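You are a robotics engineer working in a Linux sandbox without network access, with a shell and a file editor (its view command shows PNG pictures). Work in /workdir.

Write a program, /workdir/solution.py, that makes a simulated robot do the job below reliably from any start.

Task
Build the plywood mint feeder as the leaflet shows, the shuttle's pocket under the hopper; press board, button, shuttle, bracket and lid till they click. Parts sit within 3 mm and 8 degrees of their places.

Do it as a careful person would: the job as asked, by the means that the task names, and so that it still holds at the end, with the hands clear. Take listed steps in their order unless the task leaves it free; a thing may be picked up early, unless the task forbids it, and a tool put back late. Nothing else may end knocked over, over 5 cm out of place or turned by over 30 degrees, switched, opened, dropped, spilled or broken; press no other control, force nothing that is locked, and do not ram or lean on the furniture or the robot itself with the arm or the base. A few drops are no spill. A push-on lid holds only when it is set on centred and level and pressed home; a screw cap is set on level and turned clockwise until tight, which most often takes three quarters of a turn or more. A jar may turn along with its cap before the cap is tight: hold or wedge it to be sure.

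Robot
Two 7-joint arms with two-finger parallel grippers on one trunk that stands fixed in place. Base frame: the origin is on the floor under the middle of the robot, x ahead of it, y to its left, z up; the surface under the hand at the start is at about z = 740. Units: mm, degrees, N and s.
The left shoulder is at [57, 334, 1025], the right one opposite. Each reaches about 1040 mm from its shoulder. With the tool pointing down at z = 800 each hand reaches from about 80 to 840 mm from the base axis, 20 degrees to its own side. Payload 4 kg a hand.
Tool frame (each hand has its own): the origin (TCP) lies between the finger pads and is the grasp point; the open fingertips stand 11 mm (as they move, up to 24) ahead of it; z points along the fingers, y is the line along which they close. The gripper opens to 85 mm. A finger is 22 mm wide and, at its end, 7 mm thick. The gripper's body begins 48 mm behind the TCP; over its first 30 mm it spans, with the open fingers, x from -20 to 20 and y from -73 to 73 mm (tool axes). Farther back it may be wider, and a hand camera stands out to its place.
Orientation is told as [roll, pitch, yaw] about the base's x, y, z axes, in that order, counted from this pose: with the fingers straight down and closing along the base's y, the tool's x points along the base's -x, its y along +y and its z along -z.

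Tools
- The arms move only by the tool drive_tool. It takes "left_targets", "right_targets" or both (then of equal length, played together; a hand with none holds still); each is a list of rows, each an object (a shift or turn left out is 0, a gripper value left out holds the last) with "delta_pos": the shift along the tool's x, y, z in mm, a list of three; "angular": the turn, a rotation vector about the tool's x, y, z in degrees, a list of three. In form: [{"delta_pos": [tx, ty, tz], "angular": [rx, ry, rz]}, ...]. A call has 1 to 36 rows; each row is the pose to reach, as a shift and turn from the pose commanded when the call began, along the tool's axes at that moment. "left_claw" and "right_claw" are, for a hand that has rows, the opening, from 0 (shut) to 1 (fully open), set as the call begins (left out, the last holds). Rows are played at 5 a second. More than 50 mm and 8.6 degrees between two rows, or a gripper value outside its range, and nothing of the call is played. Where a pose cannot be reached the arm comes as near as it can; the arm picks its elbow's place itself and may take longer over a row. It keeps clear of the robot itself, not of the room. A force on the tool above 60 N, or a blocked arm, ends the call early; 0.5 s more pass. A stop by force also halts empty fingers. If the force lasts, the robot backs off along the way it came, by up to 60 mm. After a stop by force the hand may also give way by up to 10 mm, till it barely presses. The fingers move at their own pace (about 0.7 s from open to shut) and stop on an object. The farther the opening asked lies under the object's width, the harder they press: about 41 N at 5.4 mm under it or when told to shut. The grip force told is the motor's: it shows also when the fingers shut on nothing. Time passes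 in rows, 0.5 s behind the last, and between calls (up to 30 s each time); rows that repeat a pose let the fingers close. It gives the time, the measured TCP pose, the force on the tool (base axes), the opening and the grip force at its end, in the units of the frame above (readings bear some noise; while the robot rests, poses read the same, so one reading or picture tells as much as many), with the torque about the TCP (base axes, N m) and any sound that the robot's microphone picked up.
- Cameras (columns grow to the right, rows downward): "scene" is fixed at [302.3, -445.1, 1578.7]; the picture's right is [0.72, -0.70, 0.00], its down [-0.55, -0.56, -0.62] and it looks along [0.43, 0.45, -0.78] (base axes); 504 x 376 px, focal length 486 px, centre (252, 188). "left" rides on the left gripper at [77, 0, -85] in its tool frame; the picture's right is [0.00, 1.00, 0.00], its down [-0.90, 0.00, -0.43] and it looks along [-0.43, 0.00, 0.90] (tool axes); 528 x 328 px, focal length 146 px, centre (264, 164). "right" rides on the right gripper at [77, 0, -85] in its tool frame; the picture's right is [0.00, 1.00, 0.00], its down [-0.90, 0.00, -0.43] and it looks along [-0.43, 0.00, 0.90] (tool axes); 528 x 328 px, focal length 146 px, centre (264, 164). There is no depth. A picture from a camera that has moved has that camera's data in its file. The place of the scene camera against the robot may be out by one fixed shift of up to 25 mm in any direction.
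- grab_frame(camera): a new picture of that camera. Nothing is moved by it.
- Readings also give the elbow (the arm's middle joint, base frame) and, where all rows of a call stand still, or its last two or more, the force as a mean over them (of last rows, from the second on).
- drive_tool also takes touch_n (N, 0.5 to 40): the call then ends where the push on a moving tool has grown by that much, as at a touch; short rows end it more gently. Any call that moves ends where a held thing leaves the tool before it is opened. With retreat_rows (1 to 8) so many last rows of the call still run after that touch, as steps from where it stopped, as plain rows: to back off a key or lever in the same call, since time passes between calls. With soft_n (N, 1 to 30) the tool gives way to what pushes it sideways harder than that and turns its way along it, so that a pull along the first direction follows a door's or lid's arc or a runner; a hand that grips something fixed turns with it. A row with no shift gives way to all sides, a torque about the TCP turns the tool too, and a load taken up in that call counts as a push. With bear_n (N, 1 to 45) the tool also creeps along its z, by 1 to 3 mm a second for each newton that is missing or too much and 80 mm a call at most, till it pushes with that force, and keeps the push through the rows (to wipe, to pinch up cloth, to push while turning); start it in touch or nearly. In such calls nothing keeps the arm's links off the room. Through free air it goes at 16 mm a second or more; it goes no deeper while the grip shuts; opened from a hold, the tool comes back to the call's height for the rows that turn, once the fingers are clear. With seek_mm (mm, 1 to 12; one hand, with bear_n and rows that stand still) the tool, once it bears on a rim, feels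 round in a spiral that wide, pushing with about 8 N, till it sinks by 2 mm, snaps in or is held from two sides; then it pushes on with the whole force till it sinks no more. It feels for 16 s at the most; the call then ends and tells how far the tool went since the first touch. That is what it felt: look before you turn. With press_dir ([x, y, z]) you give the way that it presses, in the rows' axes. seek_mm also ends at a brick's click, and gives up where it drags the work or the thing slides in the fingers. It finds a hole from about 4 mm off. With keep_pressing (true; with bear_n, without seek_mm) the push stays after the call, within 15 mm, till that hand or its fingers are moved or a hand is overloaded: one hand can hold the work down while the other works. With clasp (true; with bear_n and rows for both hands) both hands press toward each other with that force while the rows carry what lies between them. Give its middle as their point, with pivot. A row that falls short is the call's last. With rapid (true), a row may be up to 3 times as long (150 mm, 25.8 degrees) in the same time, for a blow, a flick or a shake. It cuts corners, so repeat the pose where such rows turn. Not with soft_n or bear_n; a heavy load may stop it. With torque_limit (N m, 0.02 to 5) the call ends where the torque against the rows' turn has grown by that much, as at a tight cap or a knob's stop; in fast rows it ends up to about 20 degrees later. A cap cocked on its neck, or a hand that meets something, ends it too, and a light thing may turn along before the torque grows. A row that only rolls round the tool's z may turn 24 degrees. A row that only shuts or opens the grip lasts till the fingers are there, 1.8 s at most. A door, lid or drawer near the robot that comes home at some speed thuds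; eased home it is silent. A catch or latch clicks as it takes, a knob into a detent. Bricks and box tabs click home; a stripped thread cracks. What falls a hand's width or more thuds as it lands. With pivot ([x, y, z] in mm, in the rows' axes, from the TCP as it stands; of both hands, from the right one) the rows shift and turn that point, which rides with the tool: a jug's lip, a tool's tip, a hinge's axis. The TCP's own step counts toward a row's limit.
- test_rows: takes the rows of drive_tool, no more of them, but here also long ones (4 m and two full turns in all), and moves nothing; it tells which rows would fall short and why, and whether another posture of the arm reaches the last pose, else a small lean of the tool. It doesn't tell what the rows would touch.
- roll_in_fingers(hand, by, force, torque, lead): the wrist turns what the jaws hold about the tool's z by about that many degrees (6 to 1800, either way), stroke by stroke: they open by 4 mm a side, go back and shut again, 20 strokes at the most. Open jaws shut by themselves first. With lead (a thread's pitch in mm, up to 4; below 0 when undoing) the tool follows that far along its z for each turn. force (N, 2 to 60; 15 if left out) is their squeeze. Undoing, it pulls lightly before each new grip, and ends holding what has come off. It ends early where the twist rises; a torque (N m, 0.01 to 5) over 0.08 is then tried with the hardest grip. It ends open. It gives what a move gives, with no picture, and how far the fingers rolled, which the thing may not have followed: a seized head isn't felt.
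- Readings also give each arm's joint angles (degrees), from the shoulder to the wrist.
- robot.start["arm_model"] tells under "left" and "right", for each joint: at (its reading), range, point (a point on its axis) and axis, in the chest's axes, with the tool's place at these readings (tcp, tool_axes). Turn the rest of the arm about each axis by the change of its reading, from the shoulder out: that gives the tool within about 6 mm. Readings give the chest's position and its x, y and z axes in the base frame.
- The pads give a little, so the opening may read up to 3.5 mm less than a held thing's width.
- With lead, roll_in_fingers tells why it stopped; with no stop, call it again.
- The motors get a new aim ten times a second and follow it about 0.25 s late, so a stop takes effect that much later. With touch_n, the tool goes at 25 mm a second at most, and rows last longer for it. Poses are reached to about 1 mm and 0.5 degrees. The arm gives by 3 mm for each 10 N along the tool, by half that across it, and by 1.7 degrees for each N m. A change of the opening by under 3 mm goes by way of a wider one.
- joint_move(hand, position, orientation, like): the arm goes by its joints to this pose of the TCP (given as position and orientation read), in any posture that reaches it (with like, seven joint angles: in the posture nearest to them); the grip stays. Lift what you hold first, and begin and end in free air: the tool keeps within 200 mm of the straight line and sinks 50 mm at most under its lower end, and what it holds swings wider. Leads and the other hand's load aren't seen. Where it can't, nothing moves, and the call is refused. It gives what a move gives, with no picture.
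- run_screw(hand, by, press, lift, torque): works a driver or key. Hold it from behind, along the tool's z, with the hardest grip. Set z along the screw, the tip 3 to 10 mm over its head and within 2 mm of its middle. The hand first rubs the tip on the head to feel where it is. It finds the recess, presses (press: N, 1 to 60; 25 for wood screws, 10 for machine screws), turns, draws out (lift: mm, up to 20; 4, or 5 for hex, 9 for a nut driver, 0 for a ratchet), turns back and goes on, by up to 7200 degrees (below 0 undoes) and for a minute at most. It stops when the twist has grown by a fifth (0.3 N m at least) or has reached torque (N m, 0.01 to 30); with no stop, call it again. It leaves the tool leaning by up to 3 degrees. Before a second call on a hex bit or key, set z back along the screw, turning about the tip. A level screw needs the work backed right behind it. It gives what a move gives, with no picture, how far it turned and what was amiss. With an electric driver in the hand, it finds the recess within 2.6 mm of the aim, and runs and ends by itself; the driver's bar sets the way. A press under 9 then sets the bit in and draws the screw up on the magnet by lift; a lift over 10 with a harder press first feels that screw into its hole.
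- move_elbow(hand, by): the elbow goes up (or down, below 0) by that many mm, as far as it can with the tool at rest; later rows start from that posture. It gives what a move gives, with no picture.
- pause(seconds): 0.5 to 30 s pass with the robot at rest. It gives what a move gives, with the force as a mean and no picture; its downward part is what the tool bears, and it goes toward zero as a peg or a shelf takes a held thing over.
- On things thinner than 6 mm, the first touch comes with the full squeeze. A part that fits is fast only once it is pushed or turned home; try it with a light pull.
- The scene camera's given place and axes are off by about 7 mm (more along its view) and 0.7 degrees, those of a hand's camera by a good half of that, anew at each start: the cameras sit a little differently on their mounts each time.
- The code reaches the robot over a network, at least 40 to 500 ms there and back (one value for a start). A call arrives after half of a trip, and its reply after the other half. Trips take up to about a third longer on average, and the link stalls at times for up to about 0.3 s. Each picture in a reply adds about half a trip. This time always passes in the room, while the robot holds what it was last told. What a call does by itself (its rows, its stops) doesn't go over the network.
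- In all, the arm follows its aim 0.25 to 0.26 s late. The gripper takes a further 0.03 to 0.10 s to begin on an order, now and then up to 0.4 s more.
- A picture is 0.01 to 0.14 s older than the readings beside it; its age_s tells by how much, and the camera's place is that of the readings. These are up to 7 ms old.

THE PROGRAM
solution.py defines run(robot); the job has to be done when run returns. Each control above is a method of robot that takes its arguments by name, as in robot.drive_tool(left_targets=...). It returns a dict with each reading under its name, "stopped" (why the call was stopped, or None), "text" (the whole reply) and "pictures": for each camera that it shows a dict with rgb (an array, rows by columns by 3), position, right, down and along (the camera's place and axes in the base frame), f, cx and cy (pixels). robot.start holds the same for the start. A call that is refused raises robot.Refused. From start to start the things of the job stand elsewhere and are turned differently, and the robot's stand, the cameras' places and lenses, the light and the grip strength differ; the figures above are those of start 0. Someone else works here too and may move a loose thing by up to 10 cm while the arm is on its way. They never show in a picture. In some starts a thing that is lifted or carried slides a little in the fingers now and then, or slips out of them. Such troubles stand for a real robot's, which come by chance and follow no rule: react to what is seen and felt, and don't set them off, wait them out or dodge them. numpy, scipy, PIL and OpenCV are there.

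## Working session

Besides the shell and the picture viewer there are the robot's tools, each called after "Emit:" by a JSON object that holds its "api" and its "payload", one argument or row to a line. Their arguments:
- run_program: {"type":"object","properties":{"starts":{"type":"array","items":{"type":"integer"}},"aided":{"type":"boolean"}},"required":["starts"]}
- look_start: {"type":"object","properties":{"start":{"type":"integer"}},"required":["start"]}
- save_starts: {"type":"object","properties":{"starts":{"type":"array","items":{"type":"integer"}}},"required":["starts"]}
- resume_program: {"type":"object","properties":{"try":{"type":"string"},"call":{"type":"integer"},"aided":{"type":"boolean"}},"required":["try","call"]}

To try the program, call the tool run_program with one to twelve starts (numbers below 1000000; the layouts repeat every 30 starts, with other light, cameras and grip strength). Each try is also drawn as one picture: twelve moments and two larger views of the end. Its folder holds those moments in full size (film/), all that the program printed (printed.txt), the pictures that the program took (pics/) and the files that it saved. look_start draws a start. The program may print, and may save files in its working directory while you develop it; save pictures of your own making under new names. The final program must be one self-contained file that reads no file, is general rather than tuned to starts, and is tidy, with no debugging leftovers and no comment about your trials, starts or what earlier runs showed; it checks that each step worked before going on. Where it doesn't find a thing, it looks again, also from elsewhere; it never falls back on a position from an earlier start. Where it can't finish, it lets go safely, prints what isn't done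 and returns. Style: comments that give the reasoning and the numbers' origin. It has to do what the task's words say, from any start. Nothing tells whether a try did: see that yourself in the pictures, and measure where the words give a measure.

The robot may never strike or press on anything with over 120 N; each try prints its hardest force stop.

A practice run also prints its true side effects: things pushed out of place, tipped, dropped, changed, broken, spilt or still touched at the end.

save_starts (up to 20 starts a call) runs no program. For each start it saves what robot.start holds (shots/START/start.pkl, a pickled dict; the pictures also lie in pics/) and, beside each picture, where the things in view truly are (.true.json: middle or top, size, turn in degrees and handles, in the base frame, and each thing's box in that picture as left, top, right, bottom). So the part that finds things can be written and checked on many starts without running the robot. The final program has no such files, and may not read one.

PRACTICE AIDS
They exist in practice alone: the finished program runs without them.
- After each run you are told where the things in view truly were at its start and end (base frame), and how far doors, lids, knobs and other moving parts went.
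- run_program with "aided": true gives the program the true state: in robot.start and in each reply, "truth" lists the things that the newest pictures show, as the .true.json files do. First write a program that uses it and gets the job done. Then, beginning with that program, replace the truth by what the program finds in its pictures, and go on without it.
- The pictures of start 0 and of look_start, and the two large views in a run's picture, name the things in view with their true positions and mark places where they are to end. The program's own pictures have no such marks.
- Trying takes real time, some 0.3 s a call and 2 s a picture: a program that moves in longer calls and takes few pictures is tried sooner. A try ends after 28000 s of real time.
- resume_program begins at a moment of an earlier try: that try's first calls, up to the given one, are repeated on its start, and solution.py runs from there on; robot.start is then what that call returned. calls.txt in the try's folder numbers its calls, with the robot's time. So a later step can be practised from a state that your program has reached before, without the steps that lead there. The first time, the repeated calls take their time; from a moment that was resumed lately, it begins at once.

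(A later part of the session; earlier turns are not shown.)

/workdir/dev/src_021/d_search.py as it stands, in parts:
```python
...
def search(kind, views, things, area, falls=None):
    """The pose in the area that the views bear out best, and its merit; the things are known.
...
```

```bash
cd /workdir && for d in runs/01[456]_start* runs/021_start*; do grep -h -A1 "TROUBLE.*\(left the\)" $d/log.txt | grep "find again" | sed "s|^|$(basename $d) |" | cut -c1-200; done; echo; for s in 6 13 17 18 16 11; do echo == $s; grep -h "TROUBLE\|find again\| take \|set down\|OUT OF\|prod\|brace" runs/021_start$s/log.txt | sed 's/(v[0-9]*)//g' | cut -c1-170 | grep -v "take .* tilt -\?\(0\|15\) pinch 0 askew False"; done
```

```text
015_start2 [215/107] find again cup 0.59 (array([470.6, 286.6, 740. ]), 0, 0)
015_start2 [421/234] find again bracket 0.53 (array([ 612.9, -197.1,  735.4]), -78, 9)
016_start12 [248/103] find again button [0.22, 0.07, 0.73] (array([407.6,  64.1, 762.9]), 87, 56) <T [ 0.4  0.6 -0.4] y0 t54/56>
016_start13 [150/60] find again base [0.8, 0.04] (array([585.7,  72.7, 740. ]), 98, 0) <T [ 0.3  0.3 -0.5] y-0 t0/0>
016_start15 [291/146] find again wall [0.11, 0.06, 0.93] (array([565.7, 184.6, 744.3]), -115, 90) <T [-0.   0.3 -1. ] y-44 t90/90>
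016_start15 [1262/709] find again lid [0.69, 0.1] (array([571.1,  14.1, 740. ]), 0, 0) <T [-1.1 -0.1  0.1] y0 t180/0>
016_start17 [181/77] find again board [0.76, 0.04] (array([457.7, 166.4, 740. ]), -171, 0) <T [0.6 0.5 0. ] y0 t0/0>
016_start18 [278/144] find again wall [0.2, 0.09, 0.21] (array([615.4, 158.4, 766.6]), 19, 104) <T [-3.  -1.2 20.8] y71 t52/104>
021_start13 [407/219] find again deck 0.93 (array([ 662.3, -323. ,  740.2]), 90, 1) <T [-0.4  0.1 -0.2] y-0 t0/1>
021_start15 [139/56] find again board 0.54 (array([500.4, 147.9, 750.3]), 162, 17) <T [-1.3  0.5  1.1] y0 t15/17>
021_start17 [226/100] find again button 0.74 (array([ 363.6, -161.5,  747.6]), -118, 57) <T [0.  0.5 0.2] y0 t54/57>
021_start17 [450/229] find again wall 0.79 (array([649.3, 190.2, 745.3]), 90, 7) <T [ 0.5  0.5 -1. ] y0 t7/7>
021_start18 [144/59] find again board 0.54 (array([509. , -48.1, 761.9]), 128, 12) <T [-0.4 -0.2  0.1] y0 t10/12>
021_start18 [361/170] find again servo 0.66 (array([524.4,  49.7, 740. ]), 61, 0) <T [-0.4  0.3  0. ] y0 t0/0>
021_start7 [271/145] find again wall 0.82 (array([563.1, 199.1, 769.6]), -82, 90) <T [-0.5  0.6 -0.5] y1 t90/90>

== 6
[168/55] set down base lean 0 off [ 0.4 -0.3 -0.1] force [-0.7  0.   1.3]
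[321/134] TROUBLE the part left the fingers
[339/142] find again cup 0.53 (array([388.7,  86.2, 755.2]), 3, 8) <T [-0.7 -1.3  2.9] y0 t9/8>
[380/154] take cup left tilt 0 pinch 0 askew True off [-0.4  0.   0.7]
[384/157] TROUBLE the part left the fingers
[400/165] find again cup 0.50 (array([388.8,  89.4, 754.5]), 0, 8) <T [-0.2 -0.5  2.7] y0 t7/8>
[436/176] take cup left tilt 0 pinch 0 askew True off [ 0.   0.  -0.5]
[448/183] set down cup lean 0 off [ 0.1 -0.5 -3.9] force [0.1 1.1 4. ]
[495/208] take servo left tilt -15 pinch 1 askew False off [-0.3  0.   0.4]
[791/357] brace left [-0.2 -0.7 -0.7] [ 0.   0.2 -1. ] [-0.4  1.1 12.6] 
[803/361] prod lid right 4 N [-0.1  1.4  0.8] [-0.5 -0.6  4.5] 
[806/362] prod lid right 10 N [ 0.2  1.3 -0.7] [-1.5 -0.8 10.7] {'heard': 'snap'} 
== 13
[128/51] set down base lean 0 off [0.1 1.8 0.2] force [ 0.4 -1.   0. ]
[359/191] take deck right tilt 0 pinch 5 askew False off [ 0.8 -0.9 -0.1]
[368/198] set down deck lean 0 off [ 0.6  0.1 -0.7] force [ 1.  -0.5  4.7]
[387/210] TROUBLE the part left the fingers
[407/219] find again deck 0.93 (array([ 662.3, -323. ,  740.2]), 90, 1) <T [-0.4  0.1 -0.2] y-0 t0/1>
[578/311] TROUBLE the lid is not where it was
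[594/319] find again lid 0.73 (array([407.,  81., 740.]), 0, 0) <T [ 0.  -0.   0.1] y0 t0/0>
[662/350] brace left [-0.2 -0.7 -0.7] [ 0. -1. -1.] [-1.   0.8 11. ] 
[672/354] prod lid right 4 N [ 0.1 -0.8  0.7] [ 0.2 -0.7  4.7] 
[675/355] prod lid right 10 N [ 0.9 -0.2 -0.5] [-0.8 -1.7  9. ] {'heard': 'snap'} 
== 17
[132/53] set down base lean 0 off [ 1.2  0.7 -0.9] force [1.2 2.4 1.9]
[211/92] TROUBLE the part left the fingers
[226/100] find again button 0.74 (array([ 363.6, -161.5,  747.6]), -118, 57) <T [0.  0.5 0.2] y0 t54/57>
[262/113] take button right tilt 60 pinch 0 askew False off [-0.1 -0.2 -1. ]
[274/120] set down button lean 0 off [0.2 0.5 0. ] force [-0.4  0.5  3. ]
[431/219] TROUBLE the part left the fingers
[432/220] TROUBLE stopped in row 1 (left hand): the held thing left the tool; the commanded pose is now the measured one
[450/229] find again wall 0.79 (array([649.3, 190.2, 745.3]), 90, 7) <T [ 0.5  0.5 -1. ] y0 t7/7>
[465/234] take wall left tilt 0 pinch 1 askew False off [-0.  -0.5  0.4]
[574/301] take bracket right tilt -30 pinch 1 askew False off [-0.6  0.5 -0.2]
[584/308] set down bracket lean 9 off [-0.1  0.1 -0.6] force [ 0.1 -1.1  3. ]
[714/379] brace right [-0.2  0.7 -0.7] [ 0.7  0.9 -1. ] [-1.1  0.1 10.3] {'heard': 'snap'} 
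[724/383] prod lid left 4 N [0.  0.5 0.8] [-0.3  0.   3.7] 
[726/384] prod lid left 10 N [ 1.  -0.1  0.5] [-1.2  1.1 10.5] 
[729/385] prod lid left 16 N [ 1.6 -0.2 -0.7] [-1.4  1.5 14.8] {'heard': 'snap'} 
== 18
[118/48] TROUBLE the part left the fingers
[144/59] find again board 0.54 (array([509. , -48.1, 761.9]), 128, 12) <T [-0.4 -0.2  0.1] y0 t10/12>
[190/73] take board left tilt 0 pinch 3 askew False off [0.4 0.1 0.2]
[201/80] set down board lean 0 off [ 0.3  0.4 -0.1] force [0.1 0.7 5.1]
[334/159] TROUBLE the part left the fingers
[361/170] find again servo 0.66 (array([524.4,  49.7, 740. ]), 61, 0) <T [-0.4  0.3  0. ] y0 t0/0>
[499/247] take deck right tilt -30 pinch 0 askew False off [ 0.  -1.  -0.4]
[509/254] set down deck lean 0 off [0.5 0.6 0.7] force [0.5 0.2 2.7]
[692/361] brace left [-0.2 -0.7 -0.7] [-0.  -1.2 -1. ] [-1.5  1.  10.9] 
[702/365] prod lid right 4 N [0.8 1.1 0.7] [ 0.3 -1.4  4.1] 
[705/366] prod lid right 10 N [ 0.9  1.2 -0.6] [-1.1 -0.9  9.4] {'heard': 'snap'} 
== 16
[133/53] set down base lean 0 off [1.4 0.1 0. ] force [-0.9 -1.7  1.4]
[280/133] take servo left tilt -30 pinch 0 askew False off [-0.  -0.1  0.2]
[292/140] set down servo lean 0 off [ 0.9 -0.2 -0.5] force [-1.   0.3  3.7]
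[434/216] take deck right tilt 0 pinch 5 askew False off [-0.4 -0.6 -0.8]
[436/218] TROUBLE the fingers did not close on the deck
[454/226] find again deck 0.88 (array([ 677.8, -337.9,  744.2]), -117, 7) <T [-0.5  0.3 -0.1] y0 t7/7>
[476/231] take deck right tilt 0 pinch 5 askew False off [ 0.3 -0.5  0.4]
[488/238] set down deck lean 0 off [0.5 0.4 0.1] force [-1.6  0.1  3.5]
[668/338] brace right [-0.2  0.7 -0.7] [ 0.7  0.7 -0.9] [-0.9  0.5 13.3] 
[680/342] prod lid left 4 N [-0.8 -0.2  0.6] [0.2 0.6 3.6] 
[682/343] prod lid left 10 N [-0.4 -0.2 -0.7] [-1.6  0.1  9.8] {'heard': 'snap'} 
== 11
[146/56] set down base lean 0 off [0.3 0.1 0.2] force [0.2 0.2 2.3]
[186/75] set down board lean 0 off [ 1.2 -0.5  0.1] force [ 0.9 -0.8  4.9]
[278/125] TROUBLE the cup is not where it was
[299/134] find again cup 0.48 (array([ 718.7, -257.5,  740. ]), 0, 0) <T [1.3 0.5 0. ] y0 t0/0>
[710/350] prod lid left 4 N [ 0.5 -0.6 -1.2] [-0.6  0.7  6. ] {'heard': 'snap, pop'} 
[734/358] prod bracket right 4 N [-0.3 -0.2 -0.6] [-0.4 -1.9  3.6] {'heard': 'snap'} 
```

```bash
cd /workdir && cat dev/sheet.py && python3 dev/sheet.py 021_start15 2 0 0 1056 656 0.7 3 4 5 6 && cp /tmp/a.png /tmp/b.png && python3 dev/sheet.py 021_start14 2 250 100 800 600 1.2 15 16 17 18
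```

```text
import sys,cv2,numpy as np,glob
# sheet.py run cols x0 y0 x1 y1 scale ids...
run=sys.argv[1]; n=int(sys.argv[2]); x0,y0,x1,y1=map(int,sys.argv[3:7]); s=float(sys.argv[7]); ims=[]
for k in sys.argv[8:]:
    r,k=(k.split(':') if ':' in k else (run,k))
    f=glob.glob(f'/workdir/runs/{r}/v{int(k):03d}_*.jpg')[0]
    im=cv2.resize(cv2.imread(f)[y0:y1,x0:x1],None,fx=s,fy=s,interpolation=cv2.INTER_AREA if s<1 else cv2.INTER_CUBIC); cv2.putText(im,f.split('/')[-1][:-4],(3,14),0,.5,(0,255,255),1); ims.append(im)
while len(ims)%n: ims.append(ims[0]*0)
cv2.imwrite('/tmp/a.png',np.vstack([np.hstack(ims[i:i+n]) for i in range(0,len(ims),n)]))
```

View /tmp/b.png

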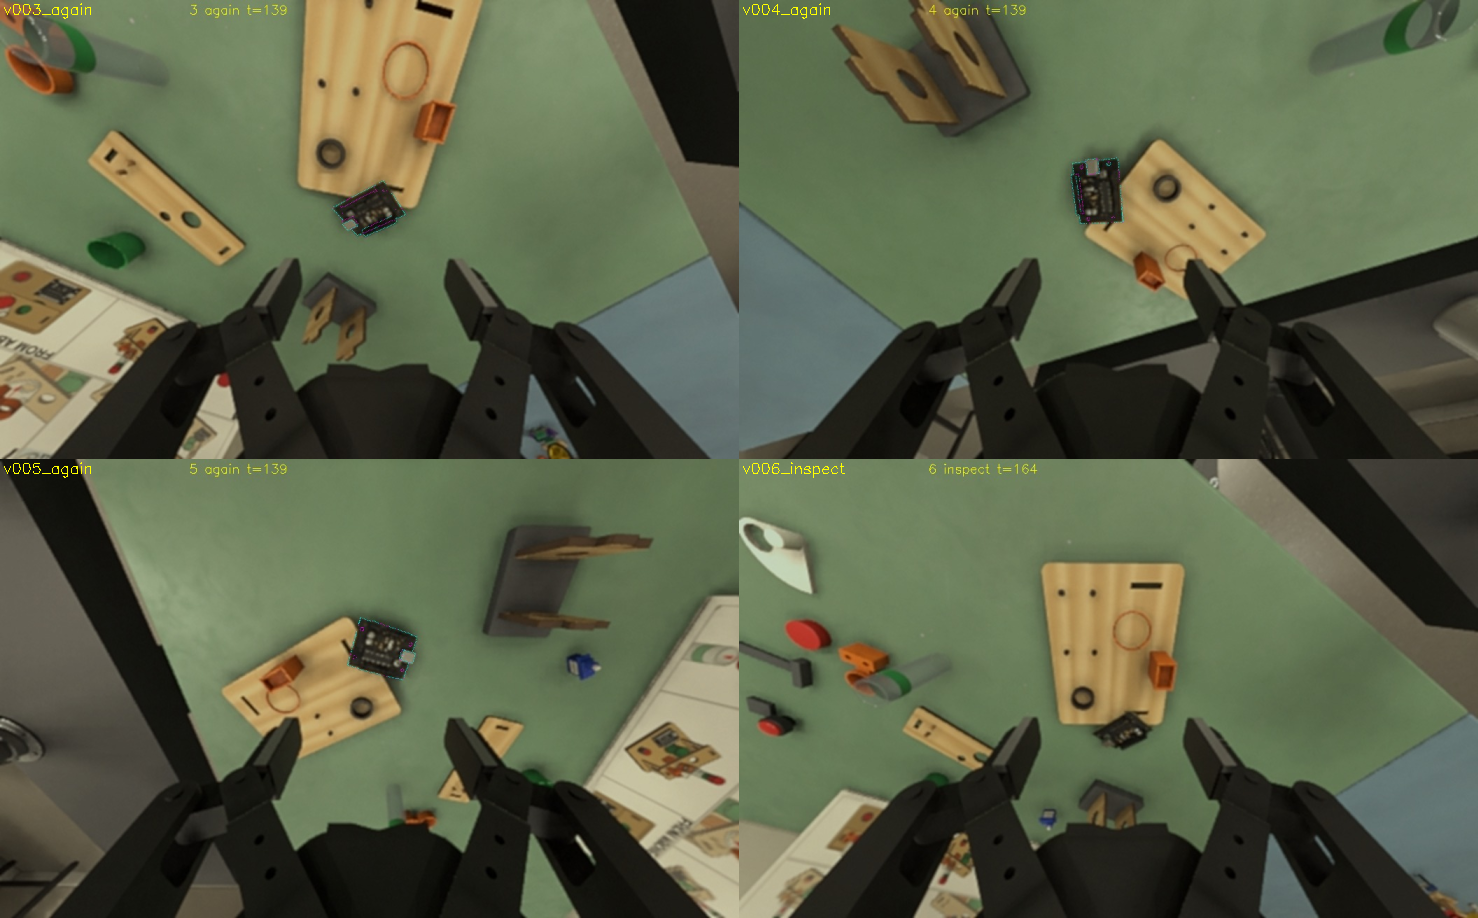

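View /tmp/a.png

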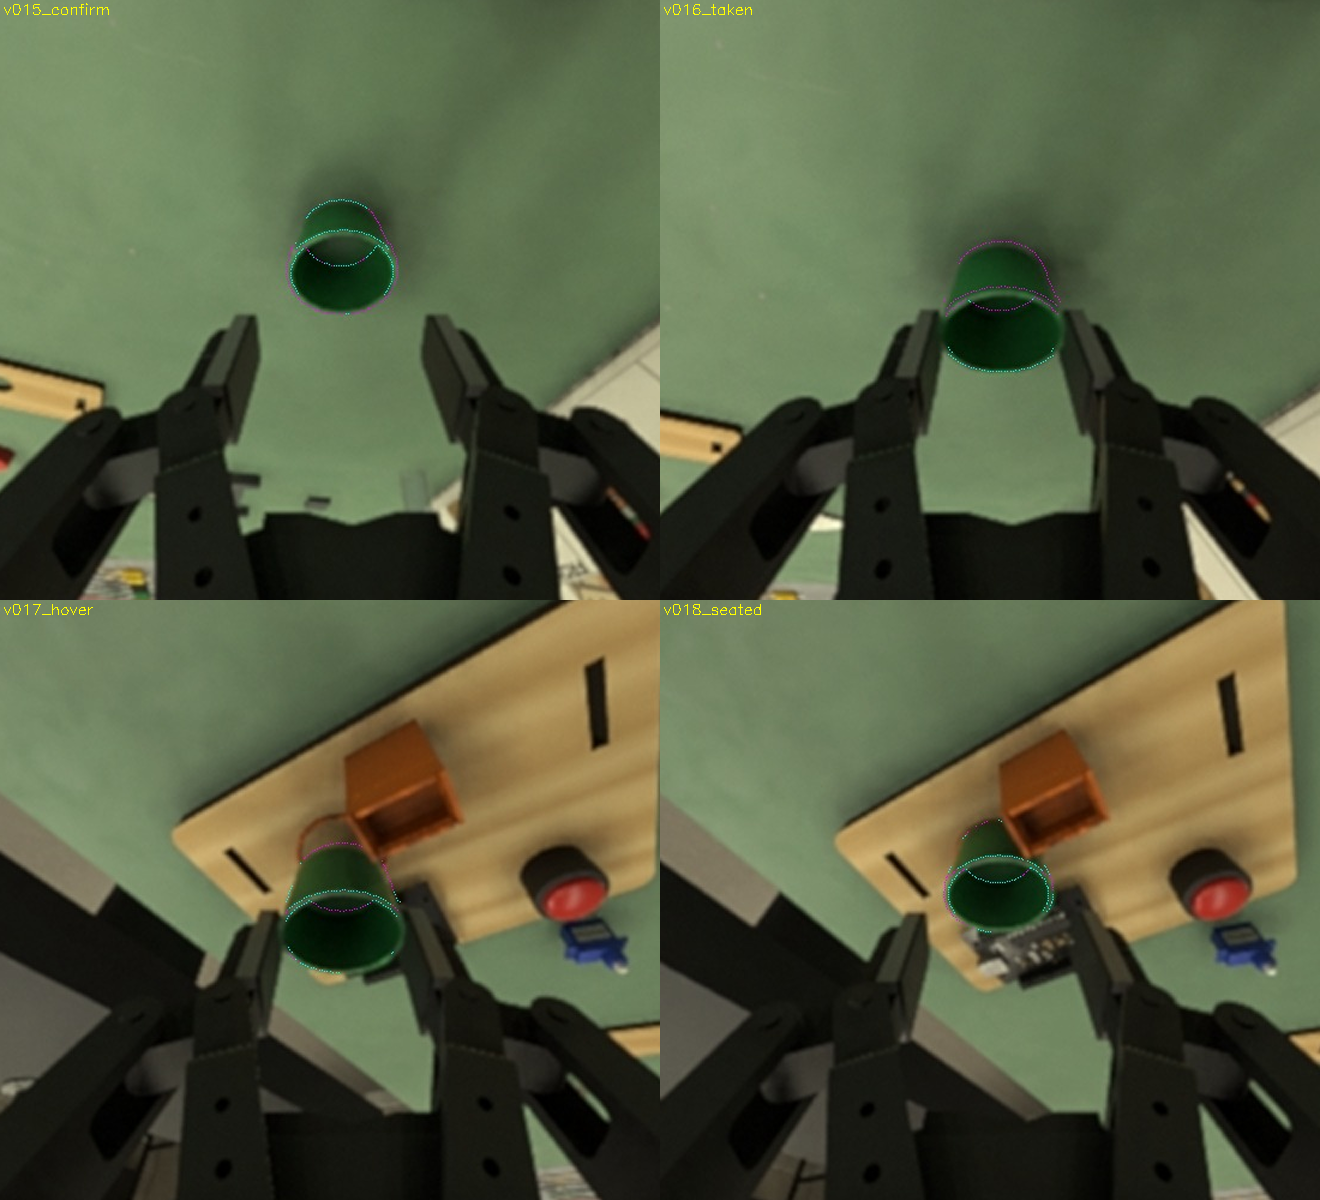

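```bash
cd /workdir && cat > dev/stats.py <<'EOF'
import re,sys,glob,collections,numpy as np
np.set_printoptions(precision=2,suppress=True,linewidth=220)
L=[(d.split('/')[-2],l) for p in sys.argv[1:] for d in sorted(glob.glob(f'/workdir/runs/{p}_start*/log.txt')) for l in open(d)]
def vec(s): return np.array([float(x) for x in s.split()])
S=collections.defaultdict(list)
for r,l in L:
    T=re.search(r'<T \[([^\]]*)\] y(\S+) t(\d+)/(\d+)',l); t=vec(T[1]) if T else np.full(3,np.nan)
    if m:=re.search(r'confirm (\w+) \[([\d.]+)',l): S[m[1],'confirm'].append((float(m[2]),np.nan,*t))
    if m:=re.search(r'grip taken (\w+) o \S+ f \S+ (\S+) \| (\S+)',l): S[m[1],'taken'].append((float(m[3]),float(m[2]),*t))
    if m:=re.search(r'grip hover (\w+) o \S+ f \S+ (\S+) \|',l):
        S[m[1],'hover'].append((float(m[2]),np.nan,*t))
        if '*' in l: print(r,re.sub(r'\(v\d+\)','',l.strip())[:200])
    if m:=re.search(r'seated (\w+) (\S+) misfit (\S+)',l): S[m[1],'seated'].append((float(m[2]),float(m[3]),*t))
    if m:=re.search(r'inspect (\w+) (\S+) misfit (\S+) showing (\d+)',l): S[m[1],'inspect'].append((float(m[2]),float(m[3]),*t))
for k in sorted(S):
    a=np.array(S[k]); f=lambda i:np.nanpercentile(a[:,i],[0,50,100]) if np.isfinite(a[:,i]).any() else ''
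    print(f'{k[0]:8s}{k[1]:8s} n{len(a):3d} merit',f(0),'2nd',f(1),'T mean',np.nanmean(a[:,2:],0),'sd',np.nanstd(a[:,2:],0))
EOF
python3 dev/stats.py 021 2>/dev/null; grep -h FINAL runs/021_start*/log.txt | grep True | python3 -c "
import sys,re,collections,numpy as np
np.set_printoptions(precision=1,suppress=True)
S=collections.defaultdict(list)
for l in sys.stdin:
    m=re.search(r'FINAL (\w+) True <T \[([^\]]*)\] y(\S+) t(\d+)',l)
    if m: S[m[1]].append([*map(float,m[2].split()),float(m[3]),float(m[4])])
for k,a in S.items(): a=np.array(a); print(k,len(a),'mean',a.mean(0),'maxabs',np.abs(a).max(0))
"
```

```text
021_start14 [246/110]   grip hover cup o 44.8 f 10.5 0.44 | 0.45 [-0.  0.  0.] [-0. -0.  0.] | *0.68 [-3.8 -0.   5.1] [ 0.  -2.7 -0. ] <T [-2.4 -0.5  0.1] y0 t1/0>
021_start14 [495/256]   grip hover bracket o 33.6 f 40.6 0.55 | *0.67 [0.  0.  1.2] [-0. -0.  0.] | 0.70 [0.  0.  0.9] [-0. -3.  0.] <T [ 0.6 -0.   0.9] y0 t11/9>
021_start14 [555/292]   grip hover tube o 26.3 f 6.2 0.07 | *0.16 [ 0.  -0.   1.4] [-0. -0. -0.] | 0.05 [-0.2 -0.   0. ] [-0.   0.1 -0. ] <T [-11.8   0.2  13.5] y0 t1/0>
021_start17 [128/51]   grip hover base o 18.3 f 22.2 0.30 | 0.31 [ 0.  -0.   5.5] [ 0.  0. -0.] | *0.75 [ 1.3 -0.   6.1] [0.  0.2 0. ] <T [ 2.4 -0.1  5.5] y0 t1/0>
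021_start17 [270/118]   grip hover button o 30.0 f 23.0 0.54 | *0.75 [ 0.  -0.   1.3] [-0.  0. -0.] | 0.78 [ 0.7 -0.   0.4] [-0.   0.7 -0. ] <T [ 0.4 -0.2  1.7] y0 t2/0>
021_start17 [608/321]   grip hover bracket o 33.7 f 22.9 0.35 | *0.52 [0.  0.  2.2] [ 0. -0.  0.] | 0.69 [0.2 0.  1.9] [ 0. -3.  0.] <T [0.  0.4 1.6] y-0 t3/0>
021_start6 [305/125]   grip hover cup o 43.6 f 3.4 0.13 | *0.41 [ 0.   0.  -3.2] [-0. -0. -0.] | 0.41 [ 0.4  0.  -3.7] [ 0.  -0.7  0. ] <T [ 1.   0.2 -4.2] y0 t1/0>
021_start6 [315/130]   grip hover cup o 43.6 f 3.2 0.12 | *0.43 [ 0.  -0.  -3.8] [-0. -0. -0.] | 0.46 [ 1.2 -0.  -4.9] [ 0.  -0.3  0. ] <T [ 1.7  0.6 -5.5] y0 t0/0>
021_start7 [882/465]   grip hover wall o 5.9 f 22.1 0.28 | *0.49 [-0.   0.  16.8] [0. 0. 0.] | 0.51 [-2.7  0.  16.7] [0.  3.8 0. ] <T [-3.3 -0.8 20. ] y0 t87/90>
base    confirm  n 18 merit [0.7  0.8  0.85] 2nd  T mean [-0.04  0.09 -0.5 ] sd [0.36 0.37 0.  ]
base    hover    n  9 merit [0.3  0.75 0.78] 2nd  T mean [-0.01 -0.21  0.7 ] sd [1.1  0.4  1.74]
base    taken    n  9 merit [0.72 0.79 0.83] 2nd [0.37 0.57 0.76] T mean [-0.09 -0.17  0.32] sd [0.97 0.54 0.51]
board   confirm  n 17 merit [0.51 0.67 0.77] 2nd  T mean [-0.13  0.05  0.01] sd [0.39 0.34 0.05]
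board   hover    n 13 merit [0.42 0.54 0.7 ] 2nd  T mean [ 0.09  0.11 -0.03] sd [0.57 0.74 0.34]
board   inspect  n 16 merit [0.58 0.68 0.79] 2nd [0.07 0.3  0.73] T mean [ 0.01 -0.07  0.71] sd [0.38 0.54 0.77]
board   seated   n 11 merit [0.61 0.64 0.73] 2nd [0.07 0.14 0.58] T mean [0.   0.02 0.4 ] sd [0.51 0.35 0.47]
board   taken    n 15 merit [0.52 0.63 0.71] 2nd [0.34 0.49 0.7 ] T mean [-0.08 -0.2   0.07] sd [0.71 0.77 0.26]
bracket confirm  n 14 merit [0.52 0.62 0.74] 2nd  T mean [-0.36 -0.03  0.09] sd [0.67 0.45 0.38]
bracket hover    n 15 merit [0.35 0.55 0.65] 2nd  T mean [-0.29 -0.02  0.08] sd [1.22 0.51 0.86]
bracket inspect  n 11 merit [0.49 0.55 0.65] 2nd [0.36 0.51 0.6 ] T mean [-0.3   0.24 -0.85] sd [0.34 0.51 0.5 ]
bracket seated   n 10 merit [0.47 0.59 0.7 ] 2nd [0.12 0.25 0.45] T mean [-0.02  0.09 -0.08] sd [0.29 0.57 0.33]
bracket taken    n 12 merit [0.5  0.6  0.74] 2nd [0.28 0.41 0.57] T mean [-0.02 -0.1  -0.32] sd [1.16 0.5  0.58]
button  confirm  n 14 merit [0.62 0.73 0.79] 2nd  T mean [ 0.14 -0.16 -0.51] sd [0.42 0.44 0.05]
button  hover    n 12 merit [0.29 0.43 0.6 ] 2nd  T mean [-0.06  0.2   0.06] sd [0.69 0.34 0.68]
button  inspect  n 15 merit [0.6  0.67 0.73] 2nd [0.1  0.42 0.85] T mean [0.17 0.09 0.26] sd [0.43 0.51 0.53]
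button  seated   n 11 merit [0.63 0.68 0.76] 2nd [0.11 0.33 0.62] T mean [0.08 0.01 0.5 ] sd [0.32 0.29 0.51]
button  taken    n 13 merit [0.37 0.51 0.78] 2nd [0.31 0.42 0.76] T mean [-0.12  0.02 -0.26] sd [0.76 0.46 0.32]
cup     confirm  n 16 merit [0.01 0.47 0.63] 2nd  T mean [ 0.18 -3.32  0.36] sd [ 2.35 13.35  0.94]
cup     hover    n 15 merit [0.12 0.44 0.53] 2nd  T mean [-0.39  0.2  -0.97] sd [1.15 0.69 1.86]
cup     inspect  n 13 merit [0.18 0.23 0.42] 2nd [0.64 0.86 1.69] T mean [-0.91 -0.72  1.78] sd [1.28 1.23 1.55]
cup     seated   n 11 merit [0.41 0.52 0.56] 2nd [0.11 0.47 0.86] T mean [ 0.24 -0.05  0.98] sd [0.47 0.74 0.69]
cup     taken    n 14 merit [0.39 0.49 0.64] 2nd [0.1  0.39 0.59] T mean [-0.47  0.17 -0.47] sd [1.04 0.62 1.26]
deck    confirm  n 18 merit [0.69 0.84 0.93] 2nd  T mean [-0.05 -0.02 -0.28] sd [0.27 0.4  0.43]
deck    hover    n 13 merit [0.74 0.81 0.92] 2nd  T mean [0.03 0.05 0.38] sd [0.56 0.38 0.4 ]
deck    inspect  n 11 merit [0.83 0.86 0.9 ] 2nd [0.19 0.33 0.51] T mean [ 0.01  0.06 -0.7 ] sd [0.34 0.48 0.32]
deck    seated   n 10 merit [0.82 0.85 0.9 ] 2nd [0.1  0.19 0.37] T mean [ 0.13  0.22 -0.22] sd [0.41 0.29 0.29]
deck    taken    n 14 merit [0.71 0.83 0.91] 2nd [0.45 0.66 0.85] T mean [ 0.19 -0.16  0.17] sd [0.72 0.35 0.33]
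lid     confirm  n 11 merit [0.   0.77 0.86] 2nd  T mean [-2.85  4.11  0.1 ] sd [10.24 13.22  0.  ]
lid     hover    n 10 merit [0.46 0.66 0.78] 2nd  T mean [ 0.05  0.14 -0.11] sd [0.87 0.71 0.3 ]
lid     inspect  n 10 merit [0.73 0.79 0.82] 2nd [0.24 0.37 0.45] T mean [0.1  0.02 0.59] sd [0.34 0.47 0.45]
lid     seated   n 10 merit [0.71 0.79 0.84] 2nd [0.1  0.38 0.6 ] T mean [0.14 0.31 0.72] sd [0.29 0.47 0.66]
lid     taken    n 10 merit [0.47 0.69 0.74] 2nd [0.15 0.58 0.69] T mean [ 0.06  0.16 -0.04] sd [0.97 0.62 0.28]
servo   confirm  n 14 merit [0.53 0.67 0.79] 2nd  T mean [0.08 0.25 0.  ] sd [0.41 0.53 0.  ]
servo   hover    n 12 merit [0.24 0.35 0.53] 2nd  T mean [ 0.09  0.04 -0.05] sd [0.35 0.57 0.35]
servo   inspect  n 12 merit [0.   0.   0.56] 2nd [0.05 0.11 0.32] T mean [-0.08  0.1   0.92] sd [0.49 0.64 0.26]
servo   seated   n 11 merit [0.43 0.53 0.67] 2nd [0.15 0.26 0.71] T mean [-0.34 -0.11  0.21] sd [0.2  0.63 0.59]
servo   taken    n 13 merit [0.28 0.47 0.64] 2nd [0.18 0.34 0.51] T mean [-0.05 -0.22  0.02] sd [0.72 0.46 0.23]
shuttle confirm  n 10 merit [0.53 0.67 0.77] 2nd  T mean [0.33 0.32 0.2 ] sd [0.62 0.77 0.  ]
shuttle hover    n 10 merit [0.1  0.29 0.57] 2nd  T mean [ 0.35  0.24 -0.34] sd [0.95 0.67 0.28]
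shuttle inspect  n 11 merit [0.69 0.76 0.79] 2nd [0.21 0.33 0.59] T mean [0.33 0.14 0.55] sd [0.35 0.58 0.3 ]
shuttle seated   n 10 merit [0.63 0.7  0.79] 2nd [0.12 0.21 0.38] T mean [ 0.22 -0.15  0.18] sd [0.54 0.43 0.29]
shuttle taken    n 10 merit [0.   0.54 0.62] 2nd [0.03 0.43 0.52] T mean [ 0.54  0.4  -0.25] sd [0.85 0.78 0.17]
tube    confirm  n 12 merit [0.36 0.86 1.07] 2nd  T mean [-0.17 -0.57 -0.5 ] sd [1.03 1.45 0.  ]
tube    hover    n 11 merit [0.07 0.64 0.77] 2nd  T mean [-1.13  0.09  1.13] sd [3.49 0.68 3.93]
tube    inspect  n 11 merit [0.25 0.43 0.57] 2nd [0.36 0.48 0.74] T mean [-0.    0.33 -0.61] sd [0.65 0.47 0.52]
tube    seated   n 10 merit [0.3  0.56 0.74] 2nd [0.28 0.43 0.68] T mean [ 0.18 -0.17 -0.33] sd [0.59 0.85 0.66]
tube    taken    n 11 merit [0.06 0.92 1.09] 2nd [0.1  0.69 1.04] T mean [ 0.16 -0.23 -0.49] sd [1.31 0.58 0.52]
wall    confirm  n 39 merit [0.67 0.82 0.88] 2nd  T mean [-0.1   0.1  -0.28] sd [0.33 0.36 0.38]
wall    hover    n 39 merit [0.28 0.71 0.84] 2nd  T mean [-0.39 -0.43  0.78] sd [0.8  0.53 3.15]
wall    inspect  n 22 merit [0.64 0.73 0.8 ] 2nd [0.11 0.29 0.63] T mean [-0.06  0.15 -0.18] sd [0.61 0.58 0.7 ]
wall    seated   n 21 merit [0.69 0.79 0.9 ] 2nd [0.07 0.15 0.32] T mean [-0.14  0.04 -0.04] sd [0.39 0.49 0.37]
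wall    taken    n 39 merit [0.6  0.78 0.84] 2nd [0.27 0.61 0.81] T mean [-0.39 -0.48  0.56] sd [0.63 0.6  0.37]
board 11 mean [-0.2  0.   0.   0.1  0. ] maxabs [0.5 1.1 0.  1.  0. ]
button 11 mean [-0.1 -0.1  1.5  0.   0. ] maxabs [0.6 0.6 1.5 0.  0. ]
cup 11 mean [0.1 0.4 0.2 0.  0.5] maxabs [0.9 3.  2.  0.  6. ]
servo 10 mean [-0.3  0.   1.   0.   0. ] maxabs [0.8 1.  1.  0.  0. ]
wall 21 mean [-0.1  0.1  0.   0.   0. ] maxabs [0.8 1.2 0.  0.  0. ]
deck 10 mean [-0.5  0.1  0.  -0.1  0. ] maxabs [1.3 1.  0.  1.  0. ]
shuttle 10 mean [-0.1  0.7  0.6  0.7  0. ] maxabs [1.3 1.5 0.6 3.  0. ]
bracket 10 mean [-0.3 -0.  -0.5  0.2  0. ] maxabs [0.9 1.  0.5 1.  0. ]
tube 10 mean [-0.2  0.   0.   0.   0. ] maxabs [1.3 1.3 0.  0.  0. ]
lid 10 mean [-0.2  0.   0.6  0.   0. ] maxabs [1.3 1.3 0.6 0.  0. ]
```

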